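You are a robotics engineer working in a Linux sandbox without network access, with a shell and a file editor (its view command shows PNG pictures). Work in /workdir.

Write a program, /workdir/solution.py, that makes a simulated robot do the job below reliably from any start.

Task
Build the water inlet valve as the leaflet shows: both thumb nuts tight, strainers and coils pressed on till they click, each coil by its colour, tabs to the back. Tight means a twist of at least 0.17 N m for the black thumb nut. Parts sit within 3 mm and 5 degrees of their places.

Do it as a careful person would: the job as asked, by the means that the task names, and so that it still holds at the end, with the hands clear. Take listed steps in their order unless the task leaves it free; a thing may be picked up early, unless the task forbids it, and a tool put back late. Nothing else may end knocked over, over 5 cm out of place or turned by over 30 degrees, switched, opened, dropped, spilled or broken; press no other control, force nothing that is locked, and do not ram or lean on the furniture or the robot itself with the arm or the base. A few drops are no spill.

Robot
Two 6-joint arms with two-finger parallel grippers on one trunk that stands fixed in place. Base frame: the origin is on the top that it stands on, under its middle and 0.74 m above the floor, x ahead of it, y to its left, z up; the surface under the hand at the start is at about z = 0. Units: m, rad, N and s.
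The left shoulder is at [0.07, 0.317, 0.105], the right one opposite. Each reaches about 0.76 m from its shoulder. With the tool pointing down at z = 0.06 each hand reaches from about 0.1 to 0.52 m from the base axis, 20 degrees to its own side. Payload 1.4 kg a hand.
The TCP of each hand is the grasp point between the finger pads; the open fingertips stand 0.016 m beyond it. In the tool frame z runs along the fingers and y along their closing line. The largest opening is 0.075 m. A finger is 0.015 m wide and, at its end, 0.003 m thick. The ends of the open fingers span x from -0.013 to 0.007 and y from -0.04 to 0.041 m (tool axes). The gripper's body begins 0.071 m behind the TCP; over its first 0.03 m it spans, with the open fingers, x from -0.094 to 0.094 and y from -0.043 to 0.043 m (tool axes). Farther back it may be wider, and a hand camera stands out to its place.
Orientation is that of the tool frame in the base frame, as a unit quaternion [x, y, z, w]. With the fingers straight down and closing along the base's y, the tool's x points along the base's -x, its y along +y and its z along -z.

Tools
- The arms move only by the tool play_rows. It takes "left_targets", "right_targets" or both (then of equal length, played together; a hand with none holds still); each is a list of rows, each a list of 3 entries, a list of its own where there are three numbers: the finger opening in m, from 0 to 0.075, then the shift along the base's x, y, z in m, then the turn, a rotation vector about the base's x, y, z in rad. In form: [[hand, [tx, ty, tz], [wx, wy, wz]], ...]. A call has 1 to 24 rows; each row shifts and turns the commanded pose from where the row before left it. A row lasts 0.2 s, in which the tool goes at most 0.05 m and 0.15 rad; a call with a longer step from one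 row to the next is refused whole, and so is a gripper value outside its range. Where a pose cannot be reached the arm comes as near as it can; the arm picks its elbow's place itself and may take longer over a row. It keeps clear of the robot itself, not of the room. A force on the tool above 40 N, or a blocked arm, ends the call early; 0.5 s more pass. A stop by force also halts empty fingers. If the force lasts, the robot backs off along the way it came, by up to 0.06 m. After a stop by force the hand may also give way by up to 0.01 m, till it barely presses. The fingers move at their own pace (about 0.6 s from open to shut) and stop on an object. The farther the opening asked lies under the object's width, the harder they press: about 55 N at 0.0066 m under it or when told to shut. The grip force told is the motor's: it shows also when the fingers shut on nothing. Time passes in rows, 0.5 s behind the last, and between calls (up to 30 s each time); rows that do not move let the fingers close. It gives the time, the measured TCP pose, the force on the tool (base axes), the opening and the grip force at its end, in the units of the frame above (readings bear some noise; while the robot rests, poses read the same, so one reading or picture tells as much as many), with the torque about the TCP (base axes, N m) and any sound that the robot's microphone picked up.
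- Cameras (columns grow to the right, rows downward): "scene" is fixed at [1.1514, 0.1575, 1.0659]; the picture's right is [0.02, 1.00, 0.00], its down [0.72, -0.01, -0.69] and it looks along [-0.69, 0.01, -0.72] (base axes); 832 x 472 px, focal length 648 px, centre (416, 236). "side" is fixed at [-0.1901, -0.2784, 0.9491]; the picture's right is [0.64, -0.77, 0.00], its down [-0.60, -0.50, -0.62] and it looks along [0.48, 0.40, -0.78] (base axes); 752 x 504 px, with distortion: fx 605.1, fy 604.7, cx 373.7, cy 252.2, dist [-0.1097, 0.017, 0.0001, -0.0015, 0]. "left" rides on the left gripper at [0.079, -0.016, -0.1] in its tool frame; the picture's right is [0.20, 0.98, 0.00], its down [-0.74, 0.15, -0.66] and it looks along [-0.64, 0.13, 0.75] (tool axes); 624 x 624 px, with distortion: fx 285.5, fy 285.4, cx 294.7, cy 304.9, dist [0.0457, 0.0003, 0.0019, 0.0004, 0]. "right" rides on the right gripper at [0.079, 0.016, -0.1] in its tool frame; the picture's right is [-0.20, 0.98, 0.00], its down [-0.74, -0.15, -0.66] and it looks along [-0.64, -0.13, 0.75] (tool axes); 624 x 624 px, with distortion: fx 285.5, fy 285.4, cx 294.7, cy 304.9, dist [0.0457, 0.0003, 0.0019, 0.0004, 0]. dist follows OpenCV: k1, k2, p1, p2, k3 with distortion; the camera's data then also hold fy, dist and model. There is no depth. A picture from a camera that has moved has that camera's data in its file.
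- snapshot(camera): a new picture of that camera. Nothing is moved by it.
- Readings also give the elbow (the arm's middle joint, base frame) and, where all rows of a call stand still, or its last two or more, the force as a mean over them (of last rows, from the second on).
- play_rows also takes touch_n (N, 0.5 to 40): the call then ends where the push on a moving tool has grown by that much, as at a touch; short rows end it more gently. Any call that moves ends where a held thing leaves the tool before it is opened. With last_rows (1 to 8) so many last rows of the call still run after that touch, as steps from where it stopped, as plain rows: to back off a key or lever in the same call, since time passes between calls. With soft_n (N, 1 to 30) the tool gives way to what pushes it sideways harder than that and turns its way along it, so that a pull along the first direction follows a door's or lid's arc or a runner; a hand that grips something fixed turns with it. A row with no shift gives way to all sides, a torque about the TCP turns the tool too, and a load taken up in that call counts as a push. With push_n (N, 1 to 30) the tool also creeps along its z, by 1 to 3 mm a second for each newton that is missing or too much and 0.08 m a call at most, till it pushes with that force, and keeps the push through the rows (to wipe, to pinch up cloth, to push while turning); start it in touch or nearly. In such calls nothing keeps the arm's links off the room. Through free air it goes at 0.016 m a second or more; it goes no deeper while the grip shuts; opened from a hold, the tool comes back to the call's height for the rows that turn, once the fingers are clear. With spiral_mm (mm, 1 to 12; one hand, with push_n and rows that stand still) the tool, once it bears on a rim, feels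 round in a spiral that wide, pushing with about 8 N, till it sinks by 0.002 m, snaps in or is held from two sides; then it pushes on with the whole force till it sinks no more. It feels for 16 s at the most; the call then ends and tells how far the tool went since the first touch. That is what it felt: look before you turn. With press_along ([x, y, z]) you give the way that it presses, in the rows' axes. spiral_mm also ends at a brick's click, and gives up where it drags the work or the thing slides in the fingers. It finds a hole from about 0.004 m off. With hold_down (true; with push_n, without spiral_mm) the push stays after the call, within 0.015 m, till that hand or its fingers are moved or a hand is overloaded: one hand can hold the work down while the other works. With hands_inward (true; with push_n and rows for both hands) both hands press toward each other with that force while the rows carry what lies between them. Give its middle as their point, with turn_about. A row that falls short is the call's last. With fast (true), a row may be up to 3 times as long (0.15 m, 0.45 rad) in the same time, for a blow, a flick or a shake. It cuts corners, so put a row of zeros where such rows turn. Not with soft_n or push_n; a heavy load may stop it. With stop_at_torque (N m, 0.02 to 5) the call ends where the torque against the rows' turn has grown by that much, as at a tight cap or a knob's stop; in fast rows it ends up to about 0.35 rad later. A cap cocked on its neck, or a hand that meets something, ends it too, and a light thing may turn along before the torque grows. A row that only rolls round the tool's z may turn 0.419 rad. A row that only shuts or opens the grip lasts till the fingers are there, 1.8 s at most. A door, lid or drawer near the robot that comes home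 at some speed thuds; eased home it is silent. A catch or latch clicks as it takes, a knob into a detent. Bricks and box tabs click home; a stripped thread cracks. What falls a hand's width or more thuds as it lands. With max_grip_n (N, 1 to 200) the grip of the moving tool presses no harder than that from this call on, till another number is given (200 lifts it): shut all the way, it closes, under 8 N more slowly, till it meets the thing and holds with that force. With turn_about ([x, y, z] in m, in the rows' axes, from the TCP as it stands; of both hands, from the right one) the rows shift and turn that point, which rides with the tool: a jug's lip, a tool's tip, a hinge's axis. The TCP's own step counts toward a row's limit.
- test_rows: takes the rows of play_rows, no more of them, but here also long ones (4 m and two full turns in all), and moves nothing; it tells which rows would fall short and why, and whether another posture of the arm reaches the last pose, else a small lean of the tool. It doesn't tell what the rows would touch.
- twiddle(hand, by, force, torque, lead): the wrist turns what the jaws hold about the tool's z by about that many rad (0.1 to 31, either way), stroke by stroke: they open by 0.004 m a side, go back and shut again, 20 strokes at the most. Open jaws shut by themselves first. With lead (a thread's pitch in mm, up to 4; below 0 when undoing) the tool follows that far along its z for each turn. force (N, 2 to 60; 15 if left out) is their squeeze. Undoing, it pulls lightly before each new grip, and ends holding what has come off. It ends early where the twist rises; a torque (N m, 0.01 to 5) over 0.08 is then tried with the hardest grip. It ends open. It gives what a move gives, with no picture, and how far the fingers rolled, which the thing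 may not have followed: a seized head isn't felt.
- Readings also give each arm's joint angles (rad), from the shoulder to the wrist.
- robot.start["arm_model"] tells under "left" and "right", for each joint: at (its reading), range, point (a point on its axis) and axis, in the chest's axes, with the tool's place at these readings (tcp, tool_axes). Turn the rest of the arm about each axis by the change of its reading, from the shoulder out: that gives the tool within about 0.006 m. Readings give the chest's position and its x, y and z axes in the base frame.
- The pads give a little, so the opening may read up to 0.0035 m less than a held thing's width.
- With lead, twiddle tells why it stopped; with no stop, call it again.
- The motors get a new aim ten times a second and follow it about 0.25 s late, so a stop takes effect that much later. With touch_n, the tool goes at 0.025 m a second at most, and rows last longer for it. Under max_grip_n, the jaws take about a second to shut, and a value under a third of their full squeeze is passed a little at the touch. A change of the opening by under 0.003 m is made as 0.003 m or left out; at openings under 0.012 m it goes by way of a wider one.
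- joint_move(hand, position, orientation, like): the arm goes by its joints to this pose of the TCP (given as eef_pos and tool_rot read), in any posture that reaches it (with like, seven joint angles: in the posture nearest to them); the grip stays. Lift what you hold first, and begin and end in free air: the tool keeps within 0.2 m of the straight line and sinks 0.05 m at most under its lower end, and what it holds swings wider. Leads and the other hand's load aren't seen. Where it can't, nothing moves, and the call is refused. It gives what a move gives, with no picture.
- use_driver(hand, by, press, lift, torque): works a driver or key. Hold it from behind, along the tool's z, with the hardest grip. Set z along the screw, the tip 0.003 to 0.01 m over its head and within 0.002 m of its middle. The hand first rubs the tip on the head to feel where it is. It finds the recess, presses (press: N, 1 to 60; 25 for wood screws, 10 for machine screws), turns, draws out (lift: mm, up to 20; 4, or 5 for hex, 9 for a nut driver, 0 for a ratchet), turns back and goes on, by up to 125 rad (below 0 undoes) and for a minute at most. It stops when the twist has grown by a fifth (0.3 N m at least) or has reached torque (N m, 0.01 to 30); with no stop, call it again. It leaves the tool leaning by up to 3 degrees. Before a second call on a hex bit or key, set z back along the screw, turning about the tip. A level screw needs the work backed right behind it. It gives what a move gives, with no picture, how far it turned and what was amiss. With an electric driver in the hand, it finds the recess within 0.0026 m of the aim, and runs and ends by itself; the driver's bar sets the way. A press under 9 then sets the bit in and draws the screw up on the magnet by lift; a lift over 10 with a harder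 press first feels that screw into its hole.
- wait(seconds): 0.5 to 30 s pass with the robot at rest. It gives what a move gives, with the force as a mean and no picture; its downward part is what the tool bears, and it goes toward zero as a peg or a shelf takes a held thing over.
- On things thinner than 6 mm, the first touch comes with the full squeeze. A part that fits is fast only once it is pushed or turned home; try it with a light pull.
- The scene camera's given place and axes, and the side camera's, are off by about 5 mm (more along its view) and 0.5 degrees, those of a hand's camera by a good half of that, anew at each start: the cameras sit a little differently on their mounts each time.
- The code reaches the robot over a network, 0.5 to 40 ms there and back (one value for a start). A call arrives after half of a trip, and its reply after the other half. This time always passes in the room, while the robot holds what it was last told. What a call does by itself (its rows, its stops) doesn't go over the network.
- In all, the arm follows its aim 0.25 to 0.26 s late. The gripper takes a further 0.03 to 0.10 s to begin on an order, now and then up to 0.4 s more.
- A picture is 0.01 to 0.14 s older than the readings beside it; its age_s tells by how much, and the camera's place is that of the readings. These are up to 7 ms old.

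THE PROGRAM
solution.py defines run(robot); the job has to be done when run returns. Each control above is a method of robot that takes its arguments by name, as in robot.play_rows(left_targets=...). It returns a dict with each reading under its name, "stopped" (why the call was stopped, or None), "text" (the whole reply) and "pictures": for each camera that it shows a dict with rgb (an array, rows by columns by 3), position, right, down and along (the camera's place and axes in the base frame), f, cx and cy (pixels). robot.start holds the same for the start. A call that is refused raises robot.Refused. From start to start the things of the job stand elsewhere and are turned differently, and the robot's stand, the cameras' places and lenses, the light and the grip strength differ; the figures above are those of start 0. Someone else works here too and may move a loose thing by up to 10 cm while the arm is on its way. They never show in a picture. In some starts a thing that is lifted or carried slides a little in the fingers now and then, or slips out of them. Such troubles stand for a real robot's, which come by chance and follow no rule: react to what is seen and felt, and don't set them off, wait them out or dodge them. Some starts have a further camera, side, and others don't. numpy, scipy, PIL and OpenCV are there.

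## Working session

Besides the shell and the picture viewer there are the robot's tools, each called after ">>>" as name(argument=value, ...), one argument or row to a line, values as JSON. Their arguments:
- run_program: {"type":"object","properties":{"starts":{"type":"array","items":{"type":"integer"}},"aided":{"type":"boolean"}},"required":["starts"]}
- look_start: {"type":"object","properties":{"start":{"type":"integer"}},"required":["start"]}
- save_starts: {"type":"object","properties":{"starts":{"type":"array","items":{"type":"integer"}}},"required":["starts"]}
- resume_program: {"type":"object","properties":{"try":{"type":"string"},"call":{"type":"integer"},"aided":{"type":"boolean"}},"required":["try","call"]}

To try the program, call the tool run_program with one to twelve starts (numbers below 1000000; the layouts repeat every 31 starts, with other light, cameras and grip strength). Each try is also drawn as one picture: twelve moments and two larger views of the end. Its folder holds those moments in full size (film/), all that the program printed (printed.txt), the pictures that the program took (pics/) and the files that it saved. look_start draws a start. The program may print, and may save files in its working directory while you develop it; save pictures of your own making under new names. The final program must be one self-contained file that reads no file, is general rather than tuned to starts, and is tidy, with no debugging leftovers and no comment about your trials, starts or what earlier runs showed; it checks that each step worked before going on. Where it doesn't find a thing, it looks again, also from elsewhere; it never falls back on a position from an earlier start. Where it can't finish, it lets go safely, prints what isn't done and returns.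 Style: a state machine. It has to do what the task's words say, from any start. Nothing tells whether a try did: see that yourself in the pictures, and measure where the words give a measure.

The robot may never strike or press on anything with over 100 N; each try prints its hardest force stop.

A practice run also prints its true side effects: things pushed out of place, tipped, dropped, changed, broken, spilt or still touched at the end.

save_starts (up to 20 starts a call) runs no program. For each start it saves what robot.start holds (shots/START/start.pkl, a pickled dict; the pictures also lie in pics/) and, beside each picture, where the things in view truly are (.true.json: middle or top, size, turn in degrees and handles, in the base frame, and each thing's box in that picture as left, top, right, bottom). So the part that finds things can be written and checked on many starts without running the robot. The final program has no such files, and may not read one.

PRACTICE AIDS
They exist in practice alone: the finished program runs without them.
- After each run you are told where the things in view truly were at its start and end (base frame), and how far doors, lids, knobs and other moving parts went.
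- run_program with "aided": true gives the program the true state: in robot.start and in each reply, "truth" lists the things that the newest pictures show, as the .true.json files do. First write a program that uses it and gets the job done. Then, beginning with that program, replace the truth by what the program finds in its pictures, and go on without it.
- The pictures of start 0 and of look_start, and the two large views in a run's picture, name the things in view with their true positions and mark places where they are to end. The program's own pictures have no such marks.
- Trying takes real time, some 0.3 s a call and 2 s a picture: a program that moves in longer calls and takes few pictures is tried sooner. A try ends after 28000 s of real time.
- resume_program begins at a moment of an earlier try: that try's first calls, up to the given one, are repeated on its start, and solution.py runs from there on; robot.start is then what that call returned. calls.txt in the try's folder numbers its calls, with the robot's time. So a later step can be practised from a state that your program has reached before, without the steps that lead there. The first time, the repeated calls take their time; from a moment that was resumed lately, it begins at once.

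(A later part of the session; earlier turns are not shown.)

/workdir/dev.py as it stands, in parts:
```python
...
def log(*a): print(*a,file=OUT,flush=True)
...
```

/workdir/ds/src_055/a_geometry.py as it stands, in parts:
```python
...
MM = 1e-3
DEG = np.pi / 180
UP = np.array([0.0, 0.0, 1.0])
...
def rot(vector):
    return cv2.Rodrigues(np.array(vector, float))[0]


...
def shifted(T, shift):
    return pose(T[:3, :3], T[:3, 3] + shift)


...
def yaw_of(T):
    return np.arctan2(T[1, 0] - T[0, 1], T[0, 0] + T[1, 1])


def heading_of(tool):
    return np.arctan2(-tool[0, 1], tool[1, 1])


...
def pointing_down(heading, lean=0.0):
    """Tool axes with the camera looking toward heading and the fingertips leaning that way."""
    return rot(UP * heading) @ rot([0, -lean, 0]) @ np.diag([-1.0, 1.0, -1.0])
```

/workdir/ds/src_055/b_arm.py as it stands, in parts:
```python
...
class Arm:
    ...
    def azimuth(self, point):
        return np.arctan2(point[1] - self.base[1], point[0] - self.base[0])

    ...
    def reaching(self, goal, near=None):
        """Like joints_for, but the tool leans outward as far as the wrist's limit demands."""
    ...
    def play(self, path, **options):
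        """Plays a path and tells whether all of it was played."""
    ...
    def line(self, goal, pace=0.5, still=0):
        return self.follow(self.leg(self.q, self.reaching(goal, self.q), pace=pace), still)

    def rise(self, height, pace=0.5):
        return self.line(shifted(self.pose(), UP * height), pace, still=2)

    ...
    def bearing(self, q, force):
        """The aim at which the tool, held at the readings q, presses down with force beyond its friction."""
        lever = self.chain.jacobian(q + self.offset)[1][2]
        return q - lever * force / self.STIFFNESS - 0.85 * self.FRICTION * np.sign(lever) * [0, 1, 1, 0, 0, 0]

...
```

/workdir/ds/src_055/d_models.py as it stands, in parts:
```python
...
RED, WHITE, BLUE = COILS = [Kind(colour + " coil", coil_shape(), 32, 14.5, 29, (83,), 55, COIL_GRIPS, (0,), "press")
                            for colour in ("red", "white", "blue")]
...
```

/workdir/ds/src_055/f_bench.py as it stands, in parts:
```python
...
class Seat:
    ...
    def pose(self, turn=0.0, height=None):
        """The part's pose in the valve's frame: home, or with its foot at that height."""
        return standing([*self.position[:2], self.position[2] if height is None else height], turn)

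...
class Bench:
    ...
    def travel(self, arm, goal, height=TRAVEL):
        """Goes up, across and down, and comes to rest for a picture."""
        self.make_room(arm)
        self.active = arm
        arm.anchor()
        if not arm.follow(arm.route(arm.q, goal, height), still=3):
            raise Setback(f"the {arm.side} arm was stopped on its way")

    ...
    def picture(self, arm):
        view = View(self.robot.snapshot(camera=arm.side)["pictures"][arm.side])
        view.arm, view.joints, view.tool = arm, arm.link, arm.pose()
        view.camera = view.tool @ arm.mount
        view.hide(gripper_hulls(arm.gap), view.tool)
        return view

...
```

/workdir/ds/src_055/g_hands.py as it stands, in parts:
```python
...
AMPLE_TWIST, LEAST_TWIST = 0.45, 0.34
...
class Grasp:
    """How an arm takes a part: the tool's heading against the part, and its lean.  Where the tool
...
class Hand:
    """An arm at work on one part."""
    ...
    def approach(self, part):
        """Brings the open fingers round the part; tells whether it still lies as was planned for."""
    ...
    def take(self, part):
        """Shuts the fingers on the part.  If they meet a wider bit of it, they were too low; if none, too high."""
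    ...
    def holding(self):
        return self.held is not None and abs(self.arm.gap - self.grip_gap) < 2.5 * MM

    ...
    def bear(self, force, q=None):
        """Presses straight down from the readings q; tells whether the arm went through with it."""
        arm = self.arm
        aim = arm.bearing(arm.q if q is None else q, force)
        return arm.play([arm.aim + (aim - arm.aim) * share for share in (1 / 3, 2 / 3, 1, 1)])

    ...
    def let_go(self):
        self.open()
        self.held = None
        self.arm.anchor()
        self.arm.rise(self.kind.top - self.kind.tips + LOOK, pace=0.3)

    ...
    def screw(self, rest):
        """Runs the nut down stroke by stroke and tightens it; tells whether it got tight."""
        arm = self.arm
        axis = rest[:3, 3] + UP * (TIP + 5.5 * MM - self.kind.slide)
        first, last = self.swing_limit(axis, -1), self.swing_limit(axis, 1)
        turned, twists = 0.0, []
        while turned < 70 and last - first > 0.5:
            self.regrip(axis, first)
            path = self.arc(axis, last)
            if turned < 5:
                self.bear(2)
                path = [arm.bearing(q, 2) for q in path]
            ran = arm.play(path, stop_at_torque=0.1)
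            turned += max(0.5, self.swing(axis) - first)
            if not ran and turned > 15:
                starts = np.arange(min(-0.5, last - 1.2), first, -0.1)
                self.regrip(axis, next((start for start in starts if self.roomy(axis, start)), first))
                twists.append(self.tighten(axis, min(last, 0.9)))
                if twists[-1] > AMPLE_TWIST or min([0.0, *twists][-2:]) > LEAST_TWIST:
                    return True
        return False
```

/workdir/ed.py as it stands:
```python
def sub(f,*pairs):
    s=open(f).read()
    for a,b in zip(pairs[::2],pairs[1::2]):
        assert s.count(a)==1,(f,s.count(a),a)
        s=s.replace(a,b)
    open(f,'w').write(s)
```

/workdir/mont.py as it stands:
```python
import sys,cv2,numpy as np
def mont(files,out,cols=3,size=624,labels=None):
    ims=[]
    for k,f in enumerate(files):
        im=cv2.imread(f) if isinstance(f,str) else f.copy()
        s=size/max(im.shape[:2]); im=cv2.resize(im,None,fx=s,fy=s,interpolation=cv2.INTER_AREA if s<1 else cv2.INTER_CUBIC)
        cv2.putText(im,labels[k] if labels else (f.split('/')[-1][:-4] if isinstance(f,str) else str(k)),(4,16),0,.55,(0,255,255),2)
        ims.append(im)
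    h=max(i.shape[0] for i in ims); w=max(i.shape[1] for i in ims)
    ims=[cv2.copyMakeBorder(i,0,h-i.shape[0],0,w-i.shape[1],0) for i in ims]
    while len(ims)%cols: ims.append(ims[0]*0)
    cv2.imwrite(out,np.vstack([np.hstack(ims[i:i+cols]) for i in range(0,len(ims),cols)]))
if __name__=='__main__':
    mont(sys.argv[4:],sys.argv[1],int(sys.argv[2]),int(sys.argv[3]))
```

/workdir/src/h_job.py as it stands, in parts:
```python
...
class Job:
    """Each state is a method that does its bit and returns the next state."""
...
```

```bash
cd /workdir && for r in 037_start2 037_start33; do echo == $r; grep ' @' runs/$r/log.txt | cut -c1-250; done; ls runs | grep -E '^03[5-9]|^04[01]' | tr '\n' ' '; grep -E 'red coil' runs/041_start374/log.txt | grep -E '=====|SETBACK' | cut -c1-200; cat runs/041_start374/printed.txt
```

```text
== 037_start2
 @ grab 0.3839724354387525 0 True
 @ taken pic 32 tcp [ 158.9  -401.15   36.5 ] z-axis [ 0. -0.] gap 0.0312 F [0.  1.6 1.7] M [-0.62 -0.26  0.22] [('red', 20, 1, 150.0), ('whi', 19, 0, -108.0), ('blu', 19, 0, -90.0), ('coi', 8, 0, -90.0)]
 @ up pic 33 tcp [ 158.44 -400.87   43.6 ] z-axis [0. 0.] gap 0.0308 F [-0.6  0.8 -4.8] M [-0.16  0.03 -0.02] [('red', 27, 2, 150.0), ('whi', 23, 1, -108.0), ('blu', 24, 1, -90.0), ('coi', 11, 1, -90.0)]
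 @ waited pic 34 tcp [ 158.44 -400.87   43.6 ] z-axis [0. 0.] gap 0.0308 F [-0.6  0.8 -4.8] M [-0.16  0.03 -0.02] [('red', 27, 2, 150.0), ('whi', 23, 1, -108.0), ('blu', 23, 1, -90.0), ('coi', 11, 1, -90.0)]
 @ rock 0.15 True pic 35 tcp [ 163.73 -419.52   38.99] z-axis [0.01 0.07] gap 0.0312 F [-0.3  0.9 -0.3] M [-0.63 -0.18 -0.05] [('red', 22, 1, 151.0), ('whi', 19, 1, -107.0), ('blu', 22, 1, -89.0), ('coi', 10, 1, -89.0)]
 @ rock -0.15 True pic 36 tcp [ 156.62 -387.31   36.93] z-axis [ 0.   -0.09] gap 0.0315 F [ 0.7 -0.6  1.7] M [0.4  0.32 0.1 ] [('red', 21, 1, 150.0), ('whi', 19, 0, -108.0), ('blu', 19, 0, -90.0), ('coi', 8, 0, -90.0)]
 @ rock 0.3 True pic 37 tcp [ 165.17 -427.83   38.93] z-axis [0.02 0.2 ] gap 0.0323 F [0.1 0.8 3.6] M [-0.54 -0.12 -0.25] [('red', 20, 0, 155.0), ('whi', 19, 0, -103.0), ('blu', 19, 0, -85.0), ('coi', 8, 0, -85.0)]
 @ rock -0.3 True pic 38 tcp [ 155.29 -386.79   38.51] z-axis [-0.01 -0.25] gap 0.0327 F [1.1 0.4 6.8] M [0.37 0.31 0.17] [('red', 21, 1, 157.0), ('whi', 19, 0, -101.0), ('blu', 19, 0, -83.0), ('coi', 8, 0, -83.0)]
 @ rock 0.45 True pic 39 tcp [ 164.49 -428.66   41.48] z-axis [0.01 0.37] gap 0.0331 F [ 2.  -2.4  8.6] M [-0.52 -0.07 -0.23] [('red', 20, 0, 158.0), ('whi', 19, 0, -100.0), ('blu', 19, 0, -82.0), ('coi', 8, 0, -82.0)]
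 @ rock -0.45 False pic 40 tcp [ 154.78 -392.17   41.59] z-axis [-0.1  -0.32] gap 0.0319 F [ 5.9 -3.   9.3] M [0.86 0.47 0.09] [('red', 21, 1, 159.0), ('whi', 19, 0, -99.0), ('blu', 19, 0, -81.0), ('coi', 8, 0, -81.0)]
 @ test pic 41 tcp [ 146.64 -399.65   46.07] z-axis [-0.02 -0.06] gap 0.03 F [-3.5  0.9 -7.1] M [0.1  0.18 0.15] [('red', 25, 2, 155.0), ('whi', 22, 1, -103.0), ('blu', 22, 1, -85.0), ('coi', 10, 1, -85.0)]
 @ grab 0.4363323129985824 -0.76 True
 @ taken pic 44 tcp [ 148.75 -396.87   36.66] z-axis [-0.61 -0.33] gap 0.0312 F [0.  0.6 0.8] M [-0.03 -0.15  0.18] [('red', 20, 2, 153.0), ('whi', 19, 0, -105.0), ('blu', 19, 0, -87.0), ('coi', 8, 0, -87.0)]
 @ claw 1 True pic 45 tcp [ 149.2  -396.85   36.52] z-axis [-0.62 -0.34] gap 0.0312 F [-5.1  0.2  0.8] M [ 0.   -0.33  0.31] [('red', 20, 2, 153.0), ('whi', 19, 0, -105.0), ('blu', 19, 0, -87.0), ('coi', 8, 0, -87.0)]
 @ claw 2 True pic 46 tcp [ 153.44 -395.98   36.59] z-axis [-0.64 -0.34] gap 0.0312 F [-7.  -3.1  4.3] M [ 0.63 -1.14  0.21] [('red', 20, 2, 152.0), ('whi', 19, 0, -106.0), ('blu', 19, 0, -88.0), ('coi', 8, 0, -88.0)]
 @ claw 3 True pic 47 tcp [ 160.42 -393.78   36.82] z-axis [-0.64 -0.35] gap 0.0312 F [-7.8 -3.1  8.3] M [ 1.42 -2.63  0.37] [('red', 20, 2, 152.0), ('whi', 19, 0, -106.0), ('blu', 19, 0, -88.0), ('coi', 8, 0, -88.0)]
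 @ claw 4 True pic 48 tcp [ 168.43 -390.39   37.09] z-axis [-0.65 -0.34] gap 0.0312 F [-7.2 -2.6 12.6] M [ 2.1  -3.8   0.56] [('red', 20, 2, 151.0), ('whi', 19, 0, -107.0), ('blu', 19, 0, -89.0), ('coi', 8, 0, -89.0)]
 @ claw 5 True pic 49 tcp [ 174.35 -387.66   37.56] z-axis [-0.66 -0.34] gap 0.0312 F [-6.  -2.3 17.5] M [ 2.47 -4.5   0.42] [('red', 21, 1, 151.0), ('whi', 19, 0, -107.0), ('blu', 19, 0, -89.0), ('coi', 8, 0, -89.0)]
 @ claw 6 True pic 50 tcp [ 175.36 -385.22   41.05] z-axis [-0.69 -0.34] gap 0.0312 F [-3.2 -1.7 17.2] M [ 2.61 -4.5   0.18] [('red', 21, 1, 151.0), ('whi', 19, 0, -107.0), ('blu', 19, 0, -89.0), ('coi', 8, 0, -89.0)]
 @ claw 7 False pic 51 tcp [ 163.08 -390.84   63.65] z-axis [-0.79 -0.42] gap 0.0 F [-0.3  0.1  1.2] M [ 0.11 -0.44  0.03] [('red', 21, 1, 151.0), ('whi', 19, 0, -107.0), ('blu', 19, 0, -89.0), ('coi', 8, 0, -89.0)]
 @ test pic 52 tcp [ 147.54 -398.05   67.08] z-axis [-0.62 -0.35] gap 0.0 F [ 1.4 -0.1 -0.6] M [-0.02 -0.06 -0.01] [('red', 21, 1, 151.0), ('whi', 19, 0, -107.0), ('blu', 19, 0, -89.0), ('coi', 8, 0, -89.0)]
== 037_start33
 @ grab 0.4363323129985824 -0.76 True
 @ taken pic 33 tcp [ 165.47 -397.22   35.88] z-axis [-0.63 -0.3 ] gap 0.0312 F [-0.8 -0.3  0.5] M [-0.27 -0.07  0.26] [('red', 20, 1, 150.0), ('whi', 19, 0, -108.0), ('blu', 19, 0, -90.0), ('coi', 8, 0, -90.0)]
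 @ claw 1 True pic 34 tcp [ 165.95 -396.84   35.94] z-axis [-0.65 -0.31] gap 0.031 F [-6.4  0.1  1.5] M [ 0.02 -0.37  0.36] [('red', 20, 2, 150.0), ('whi', 19, 0, -108.0), ('blu', 19, 0, -90.0), ('coi', 8, 0, -90.0)]
 @ claw 2 True pic 35 tcp [ 172.67 -397.42   35.95] z-axis [-0.65 -0.31] gap 0.031 F [-7.  -1.1  3.7] M [ 0.56 -1.25  0.34] [('red', 20, 2, 149.0), ('whi', 19, 0, -109.0), ('blu', 19, 0, -91.0), ('coi', 8, 0, -91.0)]
 @ claw 3 True pic 36 tcp [ 177.53 -394.02   36.26] z-axis [-0.66 -0.3 ] gap 0.0312 F [-6.6 -3.4  8.4] M [ 1.58 -2.64  0.21] [('red', 20, 2, 149.0), ('whi', 19, 0, -109.0), ('blu', 19, 0, -91.0), ('coi', 8, 0, -91.0)]
 @ claw 4 True pic 37 tcp [ 185.56 -391.39   36.77] z-axis [-0.67 -0.3 ] gap 0.0312 F [-7.3 -2.6 10.9] M [ 1.91 -3.56  0.32] [('red', 20, 1, 148.0), ('whi', 19, 0, -110.0), ('blu', 19, 0, -92.0), ('coi', 8, 0, -92.0)]
 @ claw 5 True pic 38 tcp [ 193.33 -388.39   37.  ] z-axis [-0.67 -0.3 ] gap 0.0312 F [-6.7 -2.9 15.9] M [ 2.46 -4.72  0.53] [('red', 20, 1, 148.0), ('whi', 19, 0, -110.0), ('blu', 19, 0, -92.0), ('coi', 8, 0, -92.0)]
 @ claw 6 True pic 39 tcp [ 196.48 -386.1    38.67] z-axis [-0.7 -0.3] gap 0.0312 F [-5.6 -2.4 17.2] M [ 2.63 -4.87  0.29] [('red', 20, 1, 148.0), ('whi', 19, 0, -110.0), ('blu', 19, 0, -92.0), ('coi', 8, 0, -92.0)]
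 @ claw 7 True pic 40 tcp [ 197.5  -384.58   42.94] z-axis [-0.73 -0.31] gap 0.031 F [-1.4 -2.4 20. ] M [ 2.64 -4.63  0.01] [('red', 21, 1, 148.0), ('whi', 19, 0, -110.0), ('blu', 19, 0, -92.0), ('coi', 8, 0, -92.0)]
 @ claw 8 False pic 41 tcp [ 175.42 -390.67   64.63] z-axis [-0.82 -0.38] gap 0.0 F [ 4.8 -0.3  1.2] M [ 0.13 -0.24 -0.06] [('red', 21, 1, 148.0), ('whi', 19, 0, -109.0), ('blu', 19, 0, -92.0), ('coi', 8, 0, -92.0)]
 @ test pic 42 tcp [ 175.16 -390.67   64.77] z-axis [-0.82 -0.38] gap 0.0 F [ 4.8 -0.8 -0.8] M [ 0.15 -0.24 -0.11] [('red', 21, 1, 148.0), ('whi', 19, 0, -109.0), ('blu', 19, 0, -92.0), ('coi', 8, 0, -92.0)]
 @ grab 0.3839724354387525 0 False
035_start102 035_start133 035_start40 035_start9 036_start310 036_start311 036_start312 036_start313 036_start314 036_start315 036_start316 036_start322 036_start325 036_start332 036_start335 036_start339 037_start2 037_start33 038_start348 038_start349 038_start351 038_start352 038_start353 038_start354 038_start355 038_start357 038_start358 038_start359 038_start360 038_start361 039_start360 040_start360 041_start374 041_start380 041_start387 041_start389 041_start391 041_start393 041_start395 041_start396 041_start398 041_start399 041_start400 041_start402 ===== red coil at -46 mm call 1055 t 1601.5 wall 2661 right part [ 159.85 -400.8     6.82] heading 90 lean 0 cost 0.80 place None
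===== red coil at -46 mm call 1081 t 1629.7 wall 2692 right part [ 158.99 -401.84    7.24] heading -90 lean 0 cost 3.79 place None
The red coil is jammed on the rim of its tray.
The red coil is jammed on the rim of its tray.
Not done: red coil at -46 mm, white coil at +0 mm, blue coil at +46 mm.
```

```bash
cd /workdir && sed -n '/^class Arm/,$p' src/b_arm.py; sed -n '/    def bear(self/,/^$/p;/    def jammed(self/,/^$/p;/    def lift(self/,/^$/p' src/g_hands.py; tail -25 dev.py; cat mk.sh
```

```text
class Arm:
    """One arm: its calibration, its readings and the joint angles that it was last told."""

    STIFFNESS = np.array([80.0, 80.0, 80.0, 10.0, 10.0, 10.0])   # N m per rad
    FRICTION = np.array([0.4, 0.95, 0.95, 0.7, 0.75, 0.6]) * DEG  # how far a joint trails its aim
    PLAY = np.array([0.2, 0.0, 0.0, 0.0, 0.08, 0.08]) * DEG       # gear play, to either side
    FLEX = np.array([0.0, 0.07, 0.07, 0.22, 0.1, 0.0]) * DEG      # unread bending per N m

    def __init__(self, robot, side):
        self.robot, self.side = robot, side
        self.chain = Chain(robot.start, side)
        self.offset = np.zeros(6)
        self.stand = np.eye(4)
        self.mount = self.fingers_mount = np.eye(4)
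        self.kick = 1.25 * np.tile(self.FRICTION, (2, 1))
        self.link, self.clicks = None, 0
        self.read(robot.start)
        self.aim = self.q
        self.opening = min(self.gap, 0.075)

    # Readings and calibration.

    def read(self, reply):
        """Takes the readings from a reply; the tool's pose refines the coarser joint angles."""
        value = lambda name: np.array(reply[f"{self.side}_{name}"], float)
        self.gap, self.force, self.torque = float(value("finger_gap")), value("wrist_force"), value("ft_torque")
        self.clicks += any(line.startswith("heard") and ("snap" in line or "click" in line)
                           for line in reply.get("text", "").splitlines())
        self.read_pose = pose(Rotation.from_quat(value("tool_rot")).as_matrix(), value("eef_pos"))
        q = value("joint angles")[Chain.JOINTS]
        T, J = self.chain.jacobian(q)
        weight = np.array([10, 10, 10, 1, 1, 1])
        self.q = q + np.linalg.lstsq(np.vstack([weight[:, None] * J, np.eye(6)]),
                                     np.r_[weight * difference(self.read_pose, T), np.zeros(6)],
                                     rcond=None)[0]
        link = self.q if self.link is None else self.link
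        self.link = np.clip(link, self.q - self.PLAY, self.q + self.PLAY)

    def bend(self, q):
        return self.offset + self.FLEX * self.chain.gravity(q)

    def pose(self, q=None):
        """Where the tool truly is, now or at the readings q."""
        q = self.link if q is None else q
        return self.stand @ self.chain.pose(q + self.bend(q))

    @property
    def base(self):
        return apply(self.stand, self.chain.points[0]) * [1, 1, 0]

    def azimuth(self, point):
        return np.arctan2(point[1] - self.base[1], point[0] - self.base[0])

    def outward(self, point):
        return rot(UP * self.azimuth(point))[:, 0]

    def joints_for(self, goal, near=None):
        """The readings at which the tool truly has this pose, or None."""
        if near is None:
            azimuth = self.azimuth(goal[:3, 3])
            first, last = np.sign(self.chain.axes[[0, 5], 2])
            near = np.array([first * azimuth, 0.44, 1.27, 1.3, 1.57, last * wrap(heading_of(goal) - azimuth)])
        q = self.chain.solve(inv(self.stand) @ goal, near)
        return None if q is None else q - self.bend(q)

    def reaching(self, goal, near=None):
        """Like joints_for, but the tool leans outward as far as the wrist's limit demands."""
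        axis = np.cross(self.outward(goal[:3, 3]), UP)
        for _ in range(16):
            near = self.joints_for(goal, near)
            excess = 0.15 if near is None else near[3] - self.chain.high[3] + 0.07
            if excess < 0.01:
                return near
            if near is not None:
                wrist = self.chain.frames(near)[1][3]
                axis = wrist * np.sign(wrist @ axis)
            goal = pose(rot(axis * 0.7 * excess) @ goal[:3, :3], goal[:3, 3])
        raise Setback("a pose is out of the arm's reach")

    # Paths: lists of joint angles, one for each row.

    def leg(self, a, b, floor=None, pace=1.0):
        """From a to b with a soft start and stop: straight, or round the base and above floor."""
        start, end = self.pose(a), self.pose(b)
        middle = self.pose((a + b) / 2)
        halves = np.array([difference(middle, start), difference(end, middle)])
        length, turn = (np.linalg.norm(halves[:, k:k + 3], axis=1).sum() for k in (0, 3))
        if length < 0.5 * MM and turn < 0.2 * DEG:
            return [b]
        count = int(np.ceil(max(length / 0.04, turn / 0.125) / pace)) + 2
        speed = np.minimum(np.minimum(np.arange(count), np.arange(count)[::-1]) * 0.35 + 0.3, 1)
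        path = []
        for share in np.cumsum(speed)[:-1] / speed.sum():
            q = a + (b - a) * share
            T = self.pose(q)
            if floor is None:
                T[:3, 3] = start[:3, 3] + (end[:3, 3] - start[:3, 3]) * share
            else:
                T[2, 3] = max(T[2, 3], floor)
            path.append(self.reaching(T, q))
        return path + [b]

    def above(self, q, height):
        """The posture over q at that height, or farther out if q is close to the base."""
        T = self.pose(q)
        outward = self.outward(T[:3, 3]) * 2 * max(0.0, 0.15 - apart(T[:3, 3], self.base))
        return self.reaching(shifted(T, outward + UP * max(0.0, height - T[2, 3])), q)

    def route(self, a, b, height):
        """From a up to height, across, and down to b."""
        over_a, over_b = self.above(a, height), self.above(b, height)
        return self.leg(a, over_a) + self.leg(over_a, over_b, height) + self.leg(over_b, b)

    def rows(self, path, opening):
        """The rows that lead along a path; steps too long for one row are split."""
        rows, last = [], self.chain.pose(self.aim)
        for q in path:
            T = self.chain.pose(q)
            step, last = difference(T, last), T
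            count = int(max(np.linalg.norm(step[:3]) / 0.049, np.linalg.norm(step[3:]) / 0.148)) + 1
            rows += [[opening, (step[:3] / count).tolist(), (step[3:] / count).tolist()]] * count
        return rows

    def allows(self, path, opening):
        """Whether the robot would follow the path without meeting its limits or itself."""
        sparse = path[::-(len(path) // 24 + 1)][::-1]
        poses = [self.chain.pose(q) for q in [self.aim] + sparse]
        steps = [difference(b, a) for a, b in zip(poses, poses[1:])]
        rows = [[opening, step[:3].tolist(), step[3:].tolist()] for step in steps]
        return "fall short" not in self.robot.test_rows(**{self.side + "_targets": rows})["text"]

    # Motion.

    def play(self, path, **options):
        """Plays a path and tells whether all of it was played."""
        rows = self.rows(path, self.opening)
        for first in range(0, len(rows), 24):
            reply = self.robot.play_rows(**{self.side + "_targets": rows[first:first + 24]}, **options)
            self.read(reply)
            if reply["stopped"] or "out of reach" in reply["text"]:
                self.aim = self.q
                return False
        self.aim = path[-1]
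        return True

    def anchor(self):
        """Makes the arm's aim known again by telling it to go where it is; needs free air."""
        q, T = self.q, self.chain.pose(self.q)
        try:
            self.read(self.robot.joint_move(hand=self.side, position=T[:3, 3].tolist(),
                                            orientation=Rotation.from_matrix(T[:3, :3]).as_quat().tolist(),
                                            like=np.insert(q, 2, 0.0).tolist()))
            self.aim = q
        except self.robot.Refused:
            pass

    def follow(self, path, still=0):
        """Plays a path with each joint's aim ahead of it by its friction, and ends at rest."""
        led, lead, last = [], np.zeros(6), self.q
        for q in path:
            lead = np.clip(lead + 8 * (q - last), -self.FRICTION, self.FRICTION)
            led.append(np.clip(q + 0.85 * lead, self.chain.low + 0.005, self.chain.high - 0.005))
            last = q
        return self.play(led + [led[-1]] + [path[-1]] * (1 + still))

    def line(self, goal, pace=0.5, still=0):
        return self.follow(self.leg(self.q, self.reaching(goal, self.q), pace=pace), still)

    def rise(self, height, pace=0.5):
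        return self.line(shifted(self.pose(), UP * height), pace, still=2)

    def nudge(self, change):
        """Moves joints by fractions of a degree, with a short kick over their friction."""
        way, joints = (change > 0).astype(int), np.arange(6)
        start = self.q
        kicked = start + np.sign(change) * self.kick[way, joints] + 1.1 * change
        if not self.play([kicked, kicked, start + change]):
            return False
        missing = np.abs(change) - np.sign(change) * (self.q - start)
        learnt = self.kick[way, joints] + np.where(change, np.clip(0.6 * missing, -0.2 * DEG, 0.2 * DEG), 0)
        self.kick[way, joints] = np.clip(learnt, 0.4 * self.FRICTION, 2.5 * self.FRICTION)
        return True

    def settle(self, goal, across=0.8 * MM, upward=0.8 * MM, turn=1.0 * DEG, yaw=None, tries=14):
        """Brings the tool to goal within the tolerances; the wrist takes up the last errors."""
        yaw = yaw or turn
        for _ in range(tries):
            error = difference(goal, self.pose())
            J = self.chain.jacobian(self.link + self.offset)[1]
            size = error / [across, across, upward, turn, turn, yaw]
            if max(np.hypot(*size[:2]), abs(size[2]), np.hypot(*size[3:5]), abs(size[5])) < 1:
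                return True
            full = np.linalg.solve(J, error)
            moving = np.abs(full) > 0.4 * turn
            moving[1] |= abs(size[2]) > 0.8 or moving[2]
            moving[3:5] = True
            moving[5] |= abs(size[5]) > 0.8 or moving[0]
            weight = 1 / np.array([across, across, upward, 2 * turn, 2 * turn, yaw])
            change = np.zeros(6)
            change[moving] = np.linalg.lstsq(weight[:, None] * J[:, moving], weight * error, rcond=None)[0]
            change[np.linalg.norm(weight[:, None] * J * change, axis=0) < 0.45] = 0
            change += np.where(change, np.sign(change) * self.PLAY + self.link - self.q, 0)
            if not change.any() or not self.nudge(change):
                break
        return False

    def bearing(self, q, force):
        """The aim at which the tool, held at the readings q, presses down with force beyond its friction."""
        lever = self.chain.jacobian(q + self.offset)[1][2]
        return q - lever * force / self.STIFFNESS - 0.85 * self.FRICTION * np.sign(lever) * [0, 1, 1, 0, 0, 0]

    def grip(self, opening, **options):
        self.opening = float(np.clip(opening, 0.0, 0.075))
        return self.play([self.aim], **options)


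    def lift(self):
        """Raises the part clear of the table or of its seat, and looks at how it is held."""
        foot = self.foot()[:3, 3]
        rise = max(0.0, self.kind.mouths[0] + 9 * MM - foot[2])
        if not self.bench.over_valve(foot):
            self.arm.rise(25 * MM)
        elif self.kind is PLATE:  # unless it is levelled on the way, it may jam on a tube and take that along
            self.look_in_hand(self.bench.picture(self.arm), fresh=True)
            self.arm.line(standing(foot + UP * rise, yaw_of(self.foot())) @ inv(self.held), pace=0.2, still=2)
        else:
            self.arm.rise(rise, pace=0.2)
        self.check_hold()
        self.look_in_hand(self.bench.picture(self.arm), fresh=True)

    def jammed(self):
        """Whether the load tells that the part, just lifted off a tray's rim, takes the tray along."""
        return self.kind is not PLATE and self.arm.force[2] < -4 and self.bench.on_rim(self.foot()[:3, 3])

    def bear(self, force, q=None):
        """Presses straight down from the readings q; tells whether the arm went through with it."""
        arm = self.arm
        aim = arm.bearing(arm.q if q is None else q, force)
        return arm.play([arm.aim + (aim - arm.aim) * share for share in (1 / 3, 2 / 3, 1, 1)])

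trace(Hand,'swing_limit',lambda h,r,*a:log(' LIMIT %.2f'%r))
trace(Hand,'regrip',lambda h,r,*a:log(' REGRIP',h.arm.gap,'z %.1f'%((h.arm.pose()[2,3]-TIP)*1e3)))
trace(Hand,'tighten',lambda h,r,ax,*a:log(' TIGHTEN',r,'swing %.2f'%h.swing(ax)))
trace(Bench,'calibrate_joints',lambda b,r,a,*k:log('CALIBRATED',a.side,a.offset/DEG,a.stand[:3,3]*1e3,r[:3,3]*1e3))
trace(Bench,'survey',lambda b,r,*a:log('SURVEYED',NPIC[0],len(r)))
def quiet(name):
    f=globals()[name]
    def g(*a,**k):
        QUIET[0]+=1
        try: r=f(*a,**k)
        finally: QUIET[0]-=1
        if name=='find_parts': log('PARTS',[(p.kind.name,np.round(p.position*1e3).tolist(),round(yaw_of(p.pose)/DEG)) for p in r])
        if name=='with_fallen': log('FALLEN',[(p.kind.name,round(tilt_of(p.kind.shape.lie)/DEG),np.round(p.position*1e3).tolist(),round(yaw_of(p.pose)/DEG)) for p in r if p.kind.fallen],'TRUE',[(t['name'],t['tilt'],t['centre']) for t in RR[0].truth if t['name']==a[3]])
        if name=='find_trays': log('TRAYS',[(np.round(T[:2,3]*1e3).tolist(),round(yaw_of(T)/DEG)) for T in r])
        return r
    globals()[name]=g
for n_ in('find_parts','find_trays','with_fallen'): quiet(n_)
trace(Bench,'refind_valve',lambda b,r:log('REFOUND',b.valve[:2,3]*1e3,yaw_of(b.valve)/DEG))
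def run(robot):
    R=RR[0]=Rec(robot)
    try: experiment(R) if 'experiment' in globals() else Job(R).run()
    except Exception: log(traceback.format_exc()); print(traceback.format_exc()[-300:])
    finish(R)
Job.PATIENCE=5

#!/bin/bash
cd /workdir; cat src/*.py dev.py $1 > solution.py; python -m pyflakes solution.py 2>/dev/null | head; python -c "compile(open('solution.py').read(),'s','exec')"
```

```bash
cd /workdir && python show.py 037_start2 30,31 2 170,150,470,450 x 2>&1 | tail -2
```

```text
(no output)
```

View /workdir/v/s.png

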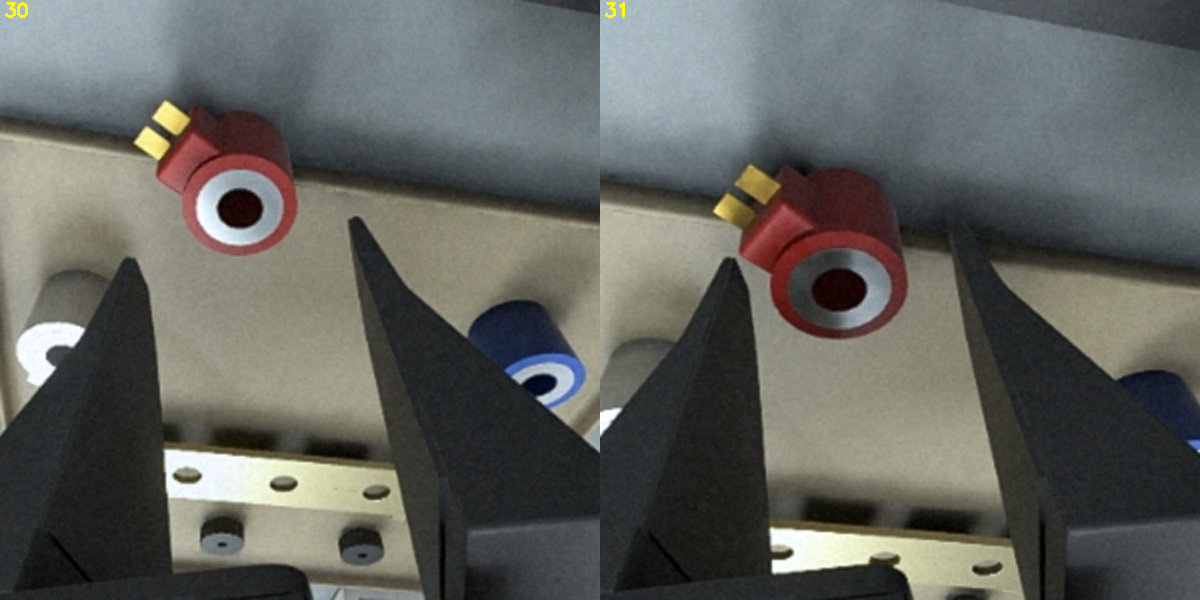

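```bash
cd /workdir && sed -n '/    def travel(self/,/^$/p;/    def park(self/,/^$/p' src/f_bench.py; cat > exp/twist.py <<'E'
def experiment(R):
    j=Job(R); b=j.bench; s=j.wake
    while s!=j.choose: s=s()
    part=[p for p in b.parts if p.kind is RED][0]; arm=b.builder; L=b.helper
    def tell(*w):
        b.picture(arm); T=arm.pose()
        log(' @',*w,'pic',NPIC[0],'tcp',T[:3,3]*1e3,'head %.0f'%(heading_of(T)/DEG),'gap',arm.gap,'F',arm.force,'M',arm.torque,[(t['name'][:3],round(t['centre'][2]*1e3),t['tilt'],t['yaw']) for t in R.truth if 'coil' in t['name']])
    spot=np.array([.25,-.235,.045]); 
    b.travel(L,L.reaching(pose(pointing_down(L.azimuth(spot),.7),spot)))
    L.line(shifted(L.pose(),-UP*(L.pose()[2,3]-.013)),.2,still=2); q=L.q
    for f in (6,12,18): log(' @ hold',f,L.bear(f,q),L.pose()[:3,3]*1e3,L.force)
    b.active=None
    h=Hand(b,Grasp(arm,RED,22*DEG-yaw_of(part.pose),0)); h.approach(part); h.take(part); tell('taken')
    T0=arm.pose(); foot=T0[:3,3]
    try:
        for up,a in ((0,.1),(0,.2),(0,.3),(0,-.1),(0,-.2),(0,-.3),(6,.3),(6,-.3),(12,.3),(12,-.3),(18,.45),(18,-.45),(18,0)):
            ok=arm.line(pose(rot([0,0,a]),foot+UP*up*MM)@shifted(T0,-foot),.3,still=2); tell('twist',up,a,ok)
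            if not h.holding(): break
    except Exception: log(traceback.format_exc())
    arm.line(T0,.3); h.let_go(); L.rise(.06)
E
./mk.sh exp/twist.py; cp -r src ds/src_056
```

```text
    def park(self, arm):
        azimuth = np.sign(arm.base[1]) * 0.6
        position = arm.base + 0.27 * np.array([np.cos(azimuth), np.sin(azimuth), 0]) + UP * 0.15
        arm.anchor()
        arm.follow(arm.route(arm.q, arm.reaching(pose(pointing_down(azimuth, 0.1), position)), self.TRAVEL))
        self.active = None

    def travel(self, arm, goal, height=TRAVEL):
        """Goes up, across and down, and comes to rest for a picture."""
        self.make_room(arm)
        self.active = arm
        arm.anchor()
        if not arm.follow(arm.route(arm.q, goal, height), still=3):
            raise Setback(f"the {arm.side} arm was stopped on its way")
```

>>> run_program(
  starts=[2],
  aided=true,
)

```text
start 2: the program ran to its end; ended at 206 s after 126 calls; force stops 0; side effects: valve base is still touched; picture: runs/056_start2/film.png
truly, at the start (base frame, m): valve body middle [0.261, -0.078, 0.033], turned 34.0 degrees; diaphragm middle [0.161, 0.357, 0.007], turned -80.0 degrees; guide tube middle [0.276, 0.28, 0.027], turned -90.0 degrees; diaphragm middle [0.208, 0.379, 0.007], turned 167.0 degrees; guide tube middle [0.276, 0.21, 0.027], turned -90.0 degrees; diaphragm middle [0.206, 0.14, 0.011], turned -90.0 degrees; guide tube middle [0.276, 0.14, 0.027], turned -90.0 degrees; clamp plate middle [0.304, -0.35, 0.018], turned -90.0 degrees; black thumb nut middle [0.371, -0.29, 0.011], turned -90.0 degrees; strainer middle [0.346, 0.225, 0.013], turned -90.0 degrees; black thumb nut middle [0.371, -0.37, 0.011], turned -90.0 degrees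; strainer middle [0.346, 0.155, 0.013], turned -90.0 degrees; red coil middle [0.149, -0.4, 0.02], turned 150.0 degrees; white coil middle [0.222, -0.447, 0.019], turned -108.0 degrees; blue coil middle [0.21, -0.278, 0.019], turned -90.0 degrees; coil tray middle [0.284, -0.35, 0.008], turned -90.0 degrees
truly, at the end (base frame, m): valve body middle [0.261, -0.078, 0.033], turned 34.0 degrees; diaphragm middle [0.161, 0.357, 0.007], turned -80.0 degrees; guide tube middle [0.276, 0.28, 0.027], turned -90.0 degrees; diaphragm middle [0.208, 0.379, 0.007], turned 167.0 degrees; guide tube middle [0.276, 0.21, 0.027], turned -90.0 degrees; diaphragm middle [0.206, 0.14, 0.011], turned -90.0 degrees; guide tube middle [0.276, 0.14, 0.027], turned -90.0 degrees; clamp plate middle [0.304, -0.35, 0.018], turned -90.0 degrees; black thumb nut middle [0.371, -0.29, 0.011], turned -90.0 degrees; strainer middle [0.346, 0.225, 0.013], turned -90.0 degrees; black thumb nut middle [0.371, -0.37, 0.011], turned -90.0 degrees; strainer middle [0.346, 0.155, 0.013], turned -90.0 degrees; red coil middle [0.149, -0.4, 0.02], turned 150.0 degrees; white coil middle [0.222, -0.447, 0.019], turned -108.0 degrees; blue coil middle [0.21, -0.278, 0.019], turned -90.0 degrees; coil tray middle [0.284, -0.35, 0.008], turned -90.0 degrees
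R) if 'experiment' in globals() else Job(R).run()
         ~~~~~~~~~~^^^
  File "solution.py", line 2582, in experiment
    for f in (6,12,18): log(' @ hold',f,L.bear(f,q),L.pose()[:3,3]*1e3,L.force)
                                        ^^^^^^
AttributeError: 'Arm' object has no attribute 'bear'
```

```bash
cd /workdir && python - <<'E'
from ed import sub
sub('exp/twist.py','L.bear(f,q)','L.play([L.bearing(q,f)]*4)','pointing_down(L.azimuth(spot),.7)','pointing_down(L.azimuth(spot),.35)','[.25,-.235,.045]','[.27,-.238,.045]')
E
./mk.sh exp/twist.py; cp -r src ds/src_057
```

```text
(no output)
```

>>> run_program(
  starts=[2],
  aided=true,
)

```text
start 2: the program ran to its end; ended at 259 s after 161 calls; force stops 0; side effects: none; picture: runs/057_start2/film.png
truly, at the start (base frame, m): valve body middle [0.261, -0.078, 0.033], turned 34.0 degrees; diaphragm middle [0.161, 0.357, 0.007], turned -80.0 degrees; guide tube middle [0.276, 0.28, 0.027], turned -90.0 degrees; diaphragm middle [0.208, 0.379, 0.007], turned 167.0 degrees; guide tube middle [0.276, 0.21, 0.027], turned -90.0 degrees; diaphragm middle [0.206, 0.14, 0.011], turned -90.0 degrees; guide tube middle [0.276, 0.14, 0.027], turned -90.0 degrees; clamp plate middle [0.304, -0.35, 0.018], turned -90.0 degrees; black thumb nut middle [0.371, -0.29, 0.011], turned -90.0 degrees; strainer middle [0.346, 0.225, 0.013], turned -90.0 degrees; black thumb nut middle [0.371, -0.37, 0.011], turned -90.0 degrees; strainer middle [0.346, 0.155, 0.013], turned -90.0 degrees; red coil middle [0.149, -0.4, 0.02], turned 150.0 degrees; white coil middle [0.222, -0.447, 0.019], turned -108.0 degrees; blue coil middle [0.21, -0.278, 0.019], turned -90.0 degrees; coil tray middle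 [0.284, -0.35, 0.008], turned -90.0 degrees
truly, at the end (base frame, m): valve body middle [0.261, -0.078, 0.033], turned 34.0 degrees; diaphragm middle [0.161, 0.357, 0.007], turned -80.0 degrees; guide tube middle [0.276, 0.28, 0.027], turned -90.0 degrees; diaphragm middle [0.208, 0.379, 0.007], turned 167.0 degrees; guide tube middle [0.276, 0.21, 0.027], turned -90.0 degrees; diaphragm middle [0.206, 0.14, 0.011], turned -90.0 degrees; guide tube middle [0.276, 0.14, 0.027], turned -90.0 degrees; clamp plate middle [0.303, -0.354, 0.018], turned -90.0 degrees; black thumb nut middle [0.369, -0.295, 0.011], turned -90.0 degrees; strainer middle [0.346, 0.225, 0.013], turned -90.0 degrees; black thumb nut middle [0.368, -0.375, 0.011], turned -90.0 degrees; strainer middle [0.346, 0.155, 0.013], turned -90.0 degrees; red coil middle [0.144, -0.406, 0.02], turned 150.0 degrees; white coil middle [0.22, -0.451, 0.019], turned -107.0 degrees; blue coil middle [0.207, -0.283, 0.019], turned -90.0 degrees; coil tray middle [0.28, -0.356, 0.008], turned -90.0 degrees
```

```bash
cd /workdir && grep ' @' runs/057_start2/log.txt | cut -c1-260
```

```text
 @ hold 6 True [ 268.76 -231.83   27.58] [-2.7  3.2  6.6]
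 @ hold 12 True [ 269.1  -229.53   24.53] [-0.5  0.6 12.4]
 @ hold 18 True [ 268.41 -227.07   20.87] [-3.9  5.6 16.5]
 @ taken pic 32 tcp [ 158.56 -401.25   36.91] head 22 gap 0.0312 F [-2.5  1.1  1.2] M [-0.24 -0.15  0.21] [('red', 20, 2, 150.0), ('whi', 19, 0, -108.0), ('blu', 18, 0, -90.0), ('coi', 8, 0, -90.0)]
 @ twist 0 0.1 True pic 33 tcp [ 158.76 -400.89   37.23] head 24 gap 0.0308 F [-0.7  1.8  1. ] M [-0.08  0.13 -0.52] [('red', 20, 2, 150.0), ('whi', 19, 0, -108.0), ('blu', 18, 0, -90.0), ('coi', 8, 0, -90.0)]
 @ twist 0 0.2 True pic 34 tcp [ 158.24 -401.25   37.08] head 30 gap 0.0312 F [1.2 2.9 0.9] M [-0.25 -0.05 -0.57] [('red', 20, 2, 150.0), ('whi', 19, 0, -108.0), ('blu', 18, 0, -90.0), ('coi', 8, 0, -90.0)]
 @ twist 0 0.3 True pic 35 tcp [ 158.68 -401.61   37.26] head 37 gap 0.0308 F [0.5 2.9 0.1] M [-0.27 -0.1  -0.4 ] [('red', 20, 2, 150.0), ('whi', 19, 0, -108.0), ('blu', 18, 0, -90.0), ('coi', 8, 0, -90.0)]
 @ twist 0 -0.1 True pic 36 tcp [ 160.29 -401.21   37.02] head 21 gap 0.0312 F [-1.2 -1.4  1.5] M [-0.09 -0.24  0.76] [('red', 20, 1, 150.0), ('whi', 19, 0, -108.0), ('blu', 18, 0, -90.0), ('coi', 8, 0, -90.0)]
 @ twist 0 -0.2 True pic 37 tcp [ 162.   -401.15   36.91] head 16 gap 0.0308 F [1.6 3.5 2.7] M [-0.2  -0.11  0.69] [('red', 20, 1, 150.0), ('whi', 19, 0, -108.0), ('blu', 18, 0, -90.0), ('coi', 8, 0, -90.0)]
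 @ twist 0 -0.3 True pic 38 tcp [ 163.59 -401.28   36.95] head 11 gap 0.0304 F [2.  1.7 3.2] M [-0.19 -0.1   0.91] [('red', 20, 1, 150.0), ('whi', 19, 0, -108.0), ('blu', 18, 0, -90.0), ('coi', 8, 0, -90.0)]
 @ twist 6 0.3 True pic 39 tcp [ 165.76 -396.86   38.19] head 37 gap 0.0293 F [-0.5  3.  -3.7] M [ 0.05 -0.06 -0.36] [('red', 20, 0, 150.0), ('whi', 19, 0, -108.0), ('blu', 19, 0, -90.0), ('coi', 8, 0, -90.0)]
 @ twist 6 -0.3 False pic 40 tcp [ 174.69 -397.57   38.5 ] head 16 gap 0.0 F [ 1.2 -0.4  0.7] M [-0.06  0.03 -0.06] [('red', 20, 0, 150.0), ('whi', 19, 0, -107.0), ('blu', 19, 0, -90.0), ('coi', 8, 0, -90.0)]
```

```bash
cd /workdir && python - <<'E'
from ed import sub
sub('src/g_hands.py','''> LEAST_TWIST:
                    return True''','''> LEAST_TWIST:
                    print(f"A nut is tight: its twist reads {twists[-1]:.2f} N m.")
                    return True''')
E
./mk.sh; python smoke.py 028_start52 130; python final.py; cp -r src ds/src_058; cp solution.py ds/final_058.py; diff ds/final_055.py solution.py; grep -n 'TWIST *[,=]' solution.py | head -3; grep -nE '#|"""' solution.py | grep -iE 'start|run[s ]|tri(al|ed|es)|earlier|showed|seen|test|hack|fix|layout' | cut -c1-170
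```

```text
lines 2447 long 0 trailing ws 0 3+ blanks 0
suspect 1961     def open(self):
suspect 1969         self.open()
suspect 2086         self.open()
print 2162 print(f"A nut is tight: its twist reads {twists[-1]:.2f} N m.")
print 2195 print(f"Setback: {setback}.")
print 2310 print(f"The {self.seat.kind.name} is jammed on the rim of its tray.")
print 2443 print("Not done: " + ", ".join(missing) + "." if missing else "The valve is built.")
2161a2162
>                     print(f"A nut is tight: its twist reads {twists[-1]:.2f} N m.")
1551:AMPLE_TWIST, LEAST_TWIST = 0.45, 0.34
89:    """The distance between two points as seen from above."""
240:        """From a to b with a soft start and stop: straight, or round the base and above floor."""
561:        """Thinned out where circles are seen edge on, lest any straight edge should match them."""
960:        """The edge maps, and last what is seen at all, on a level grid at that height."""
971:    """Where the edges that a shape shows from above lie best on those seen: (score, pose), the best first."""
1087:    """A part of that shape near the guess: (how well it is seen, its kind, its pose), or None."""
1184:    """A loose part where it was last seen."""
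1924:        An earlier measure stands till another one is clearly better, as when the part has slid."""
2134:        """Turns on in small steps till the twist is ample; gives the greatest twist that was read."""
2144:        """Runs the nut down stroke by stroke and tightens it; tells whether it got tight."""
2309:        """A jammed part is tried once more with another grasp, but it is not forced."""
2385:        if self.setbacks[self.seat] % 3 == 0:  # what is seen near that spot may be no part at all
smoke ok
```

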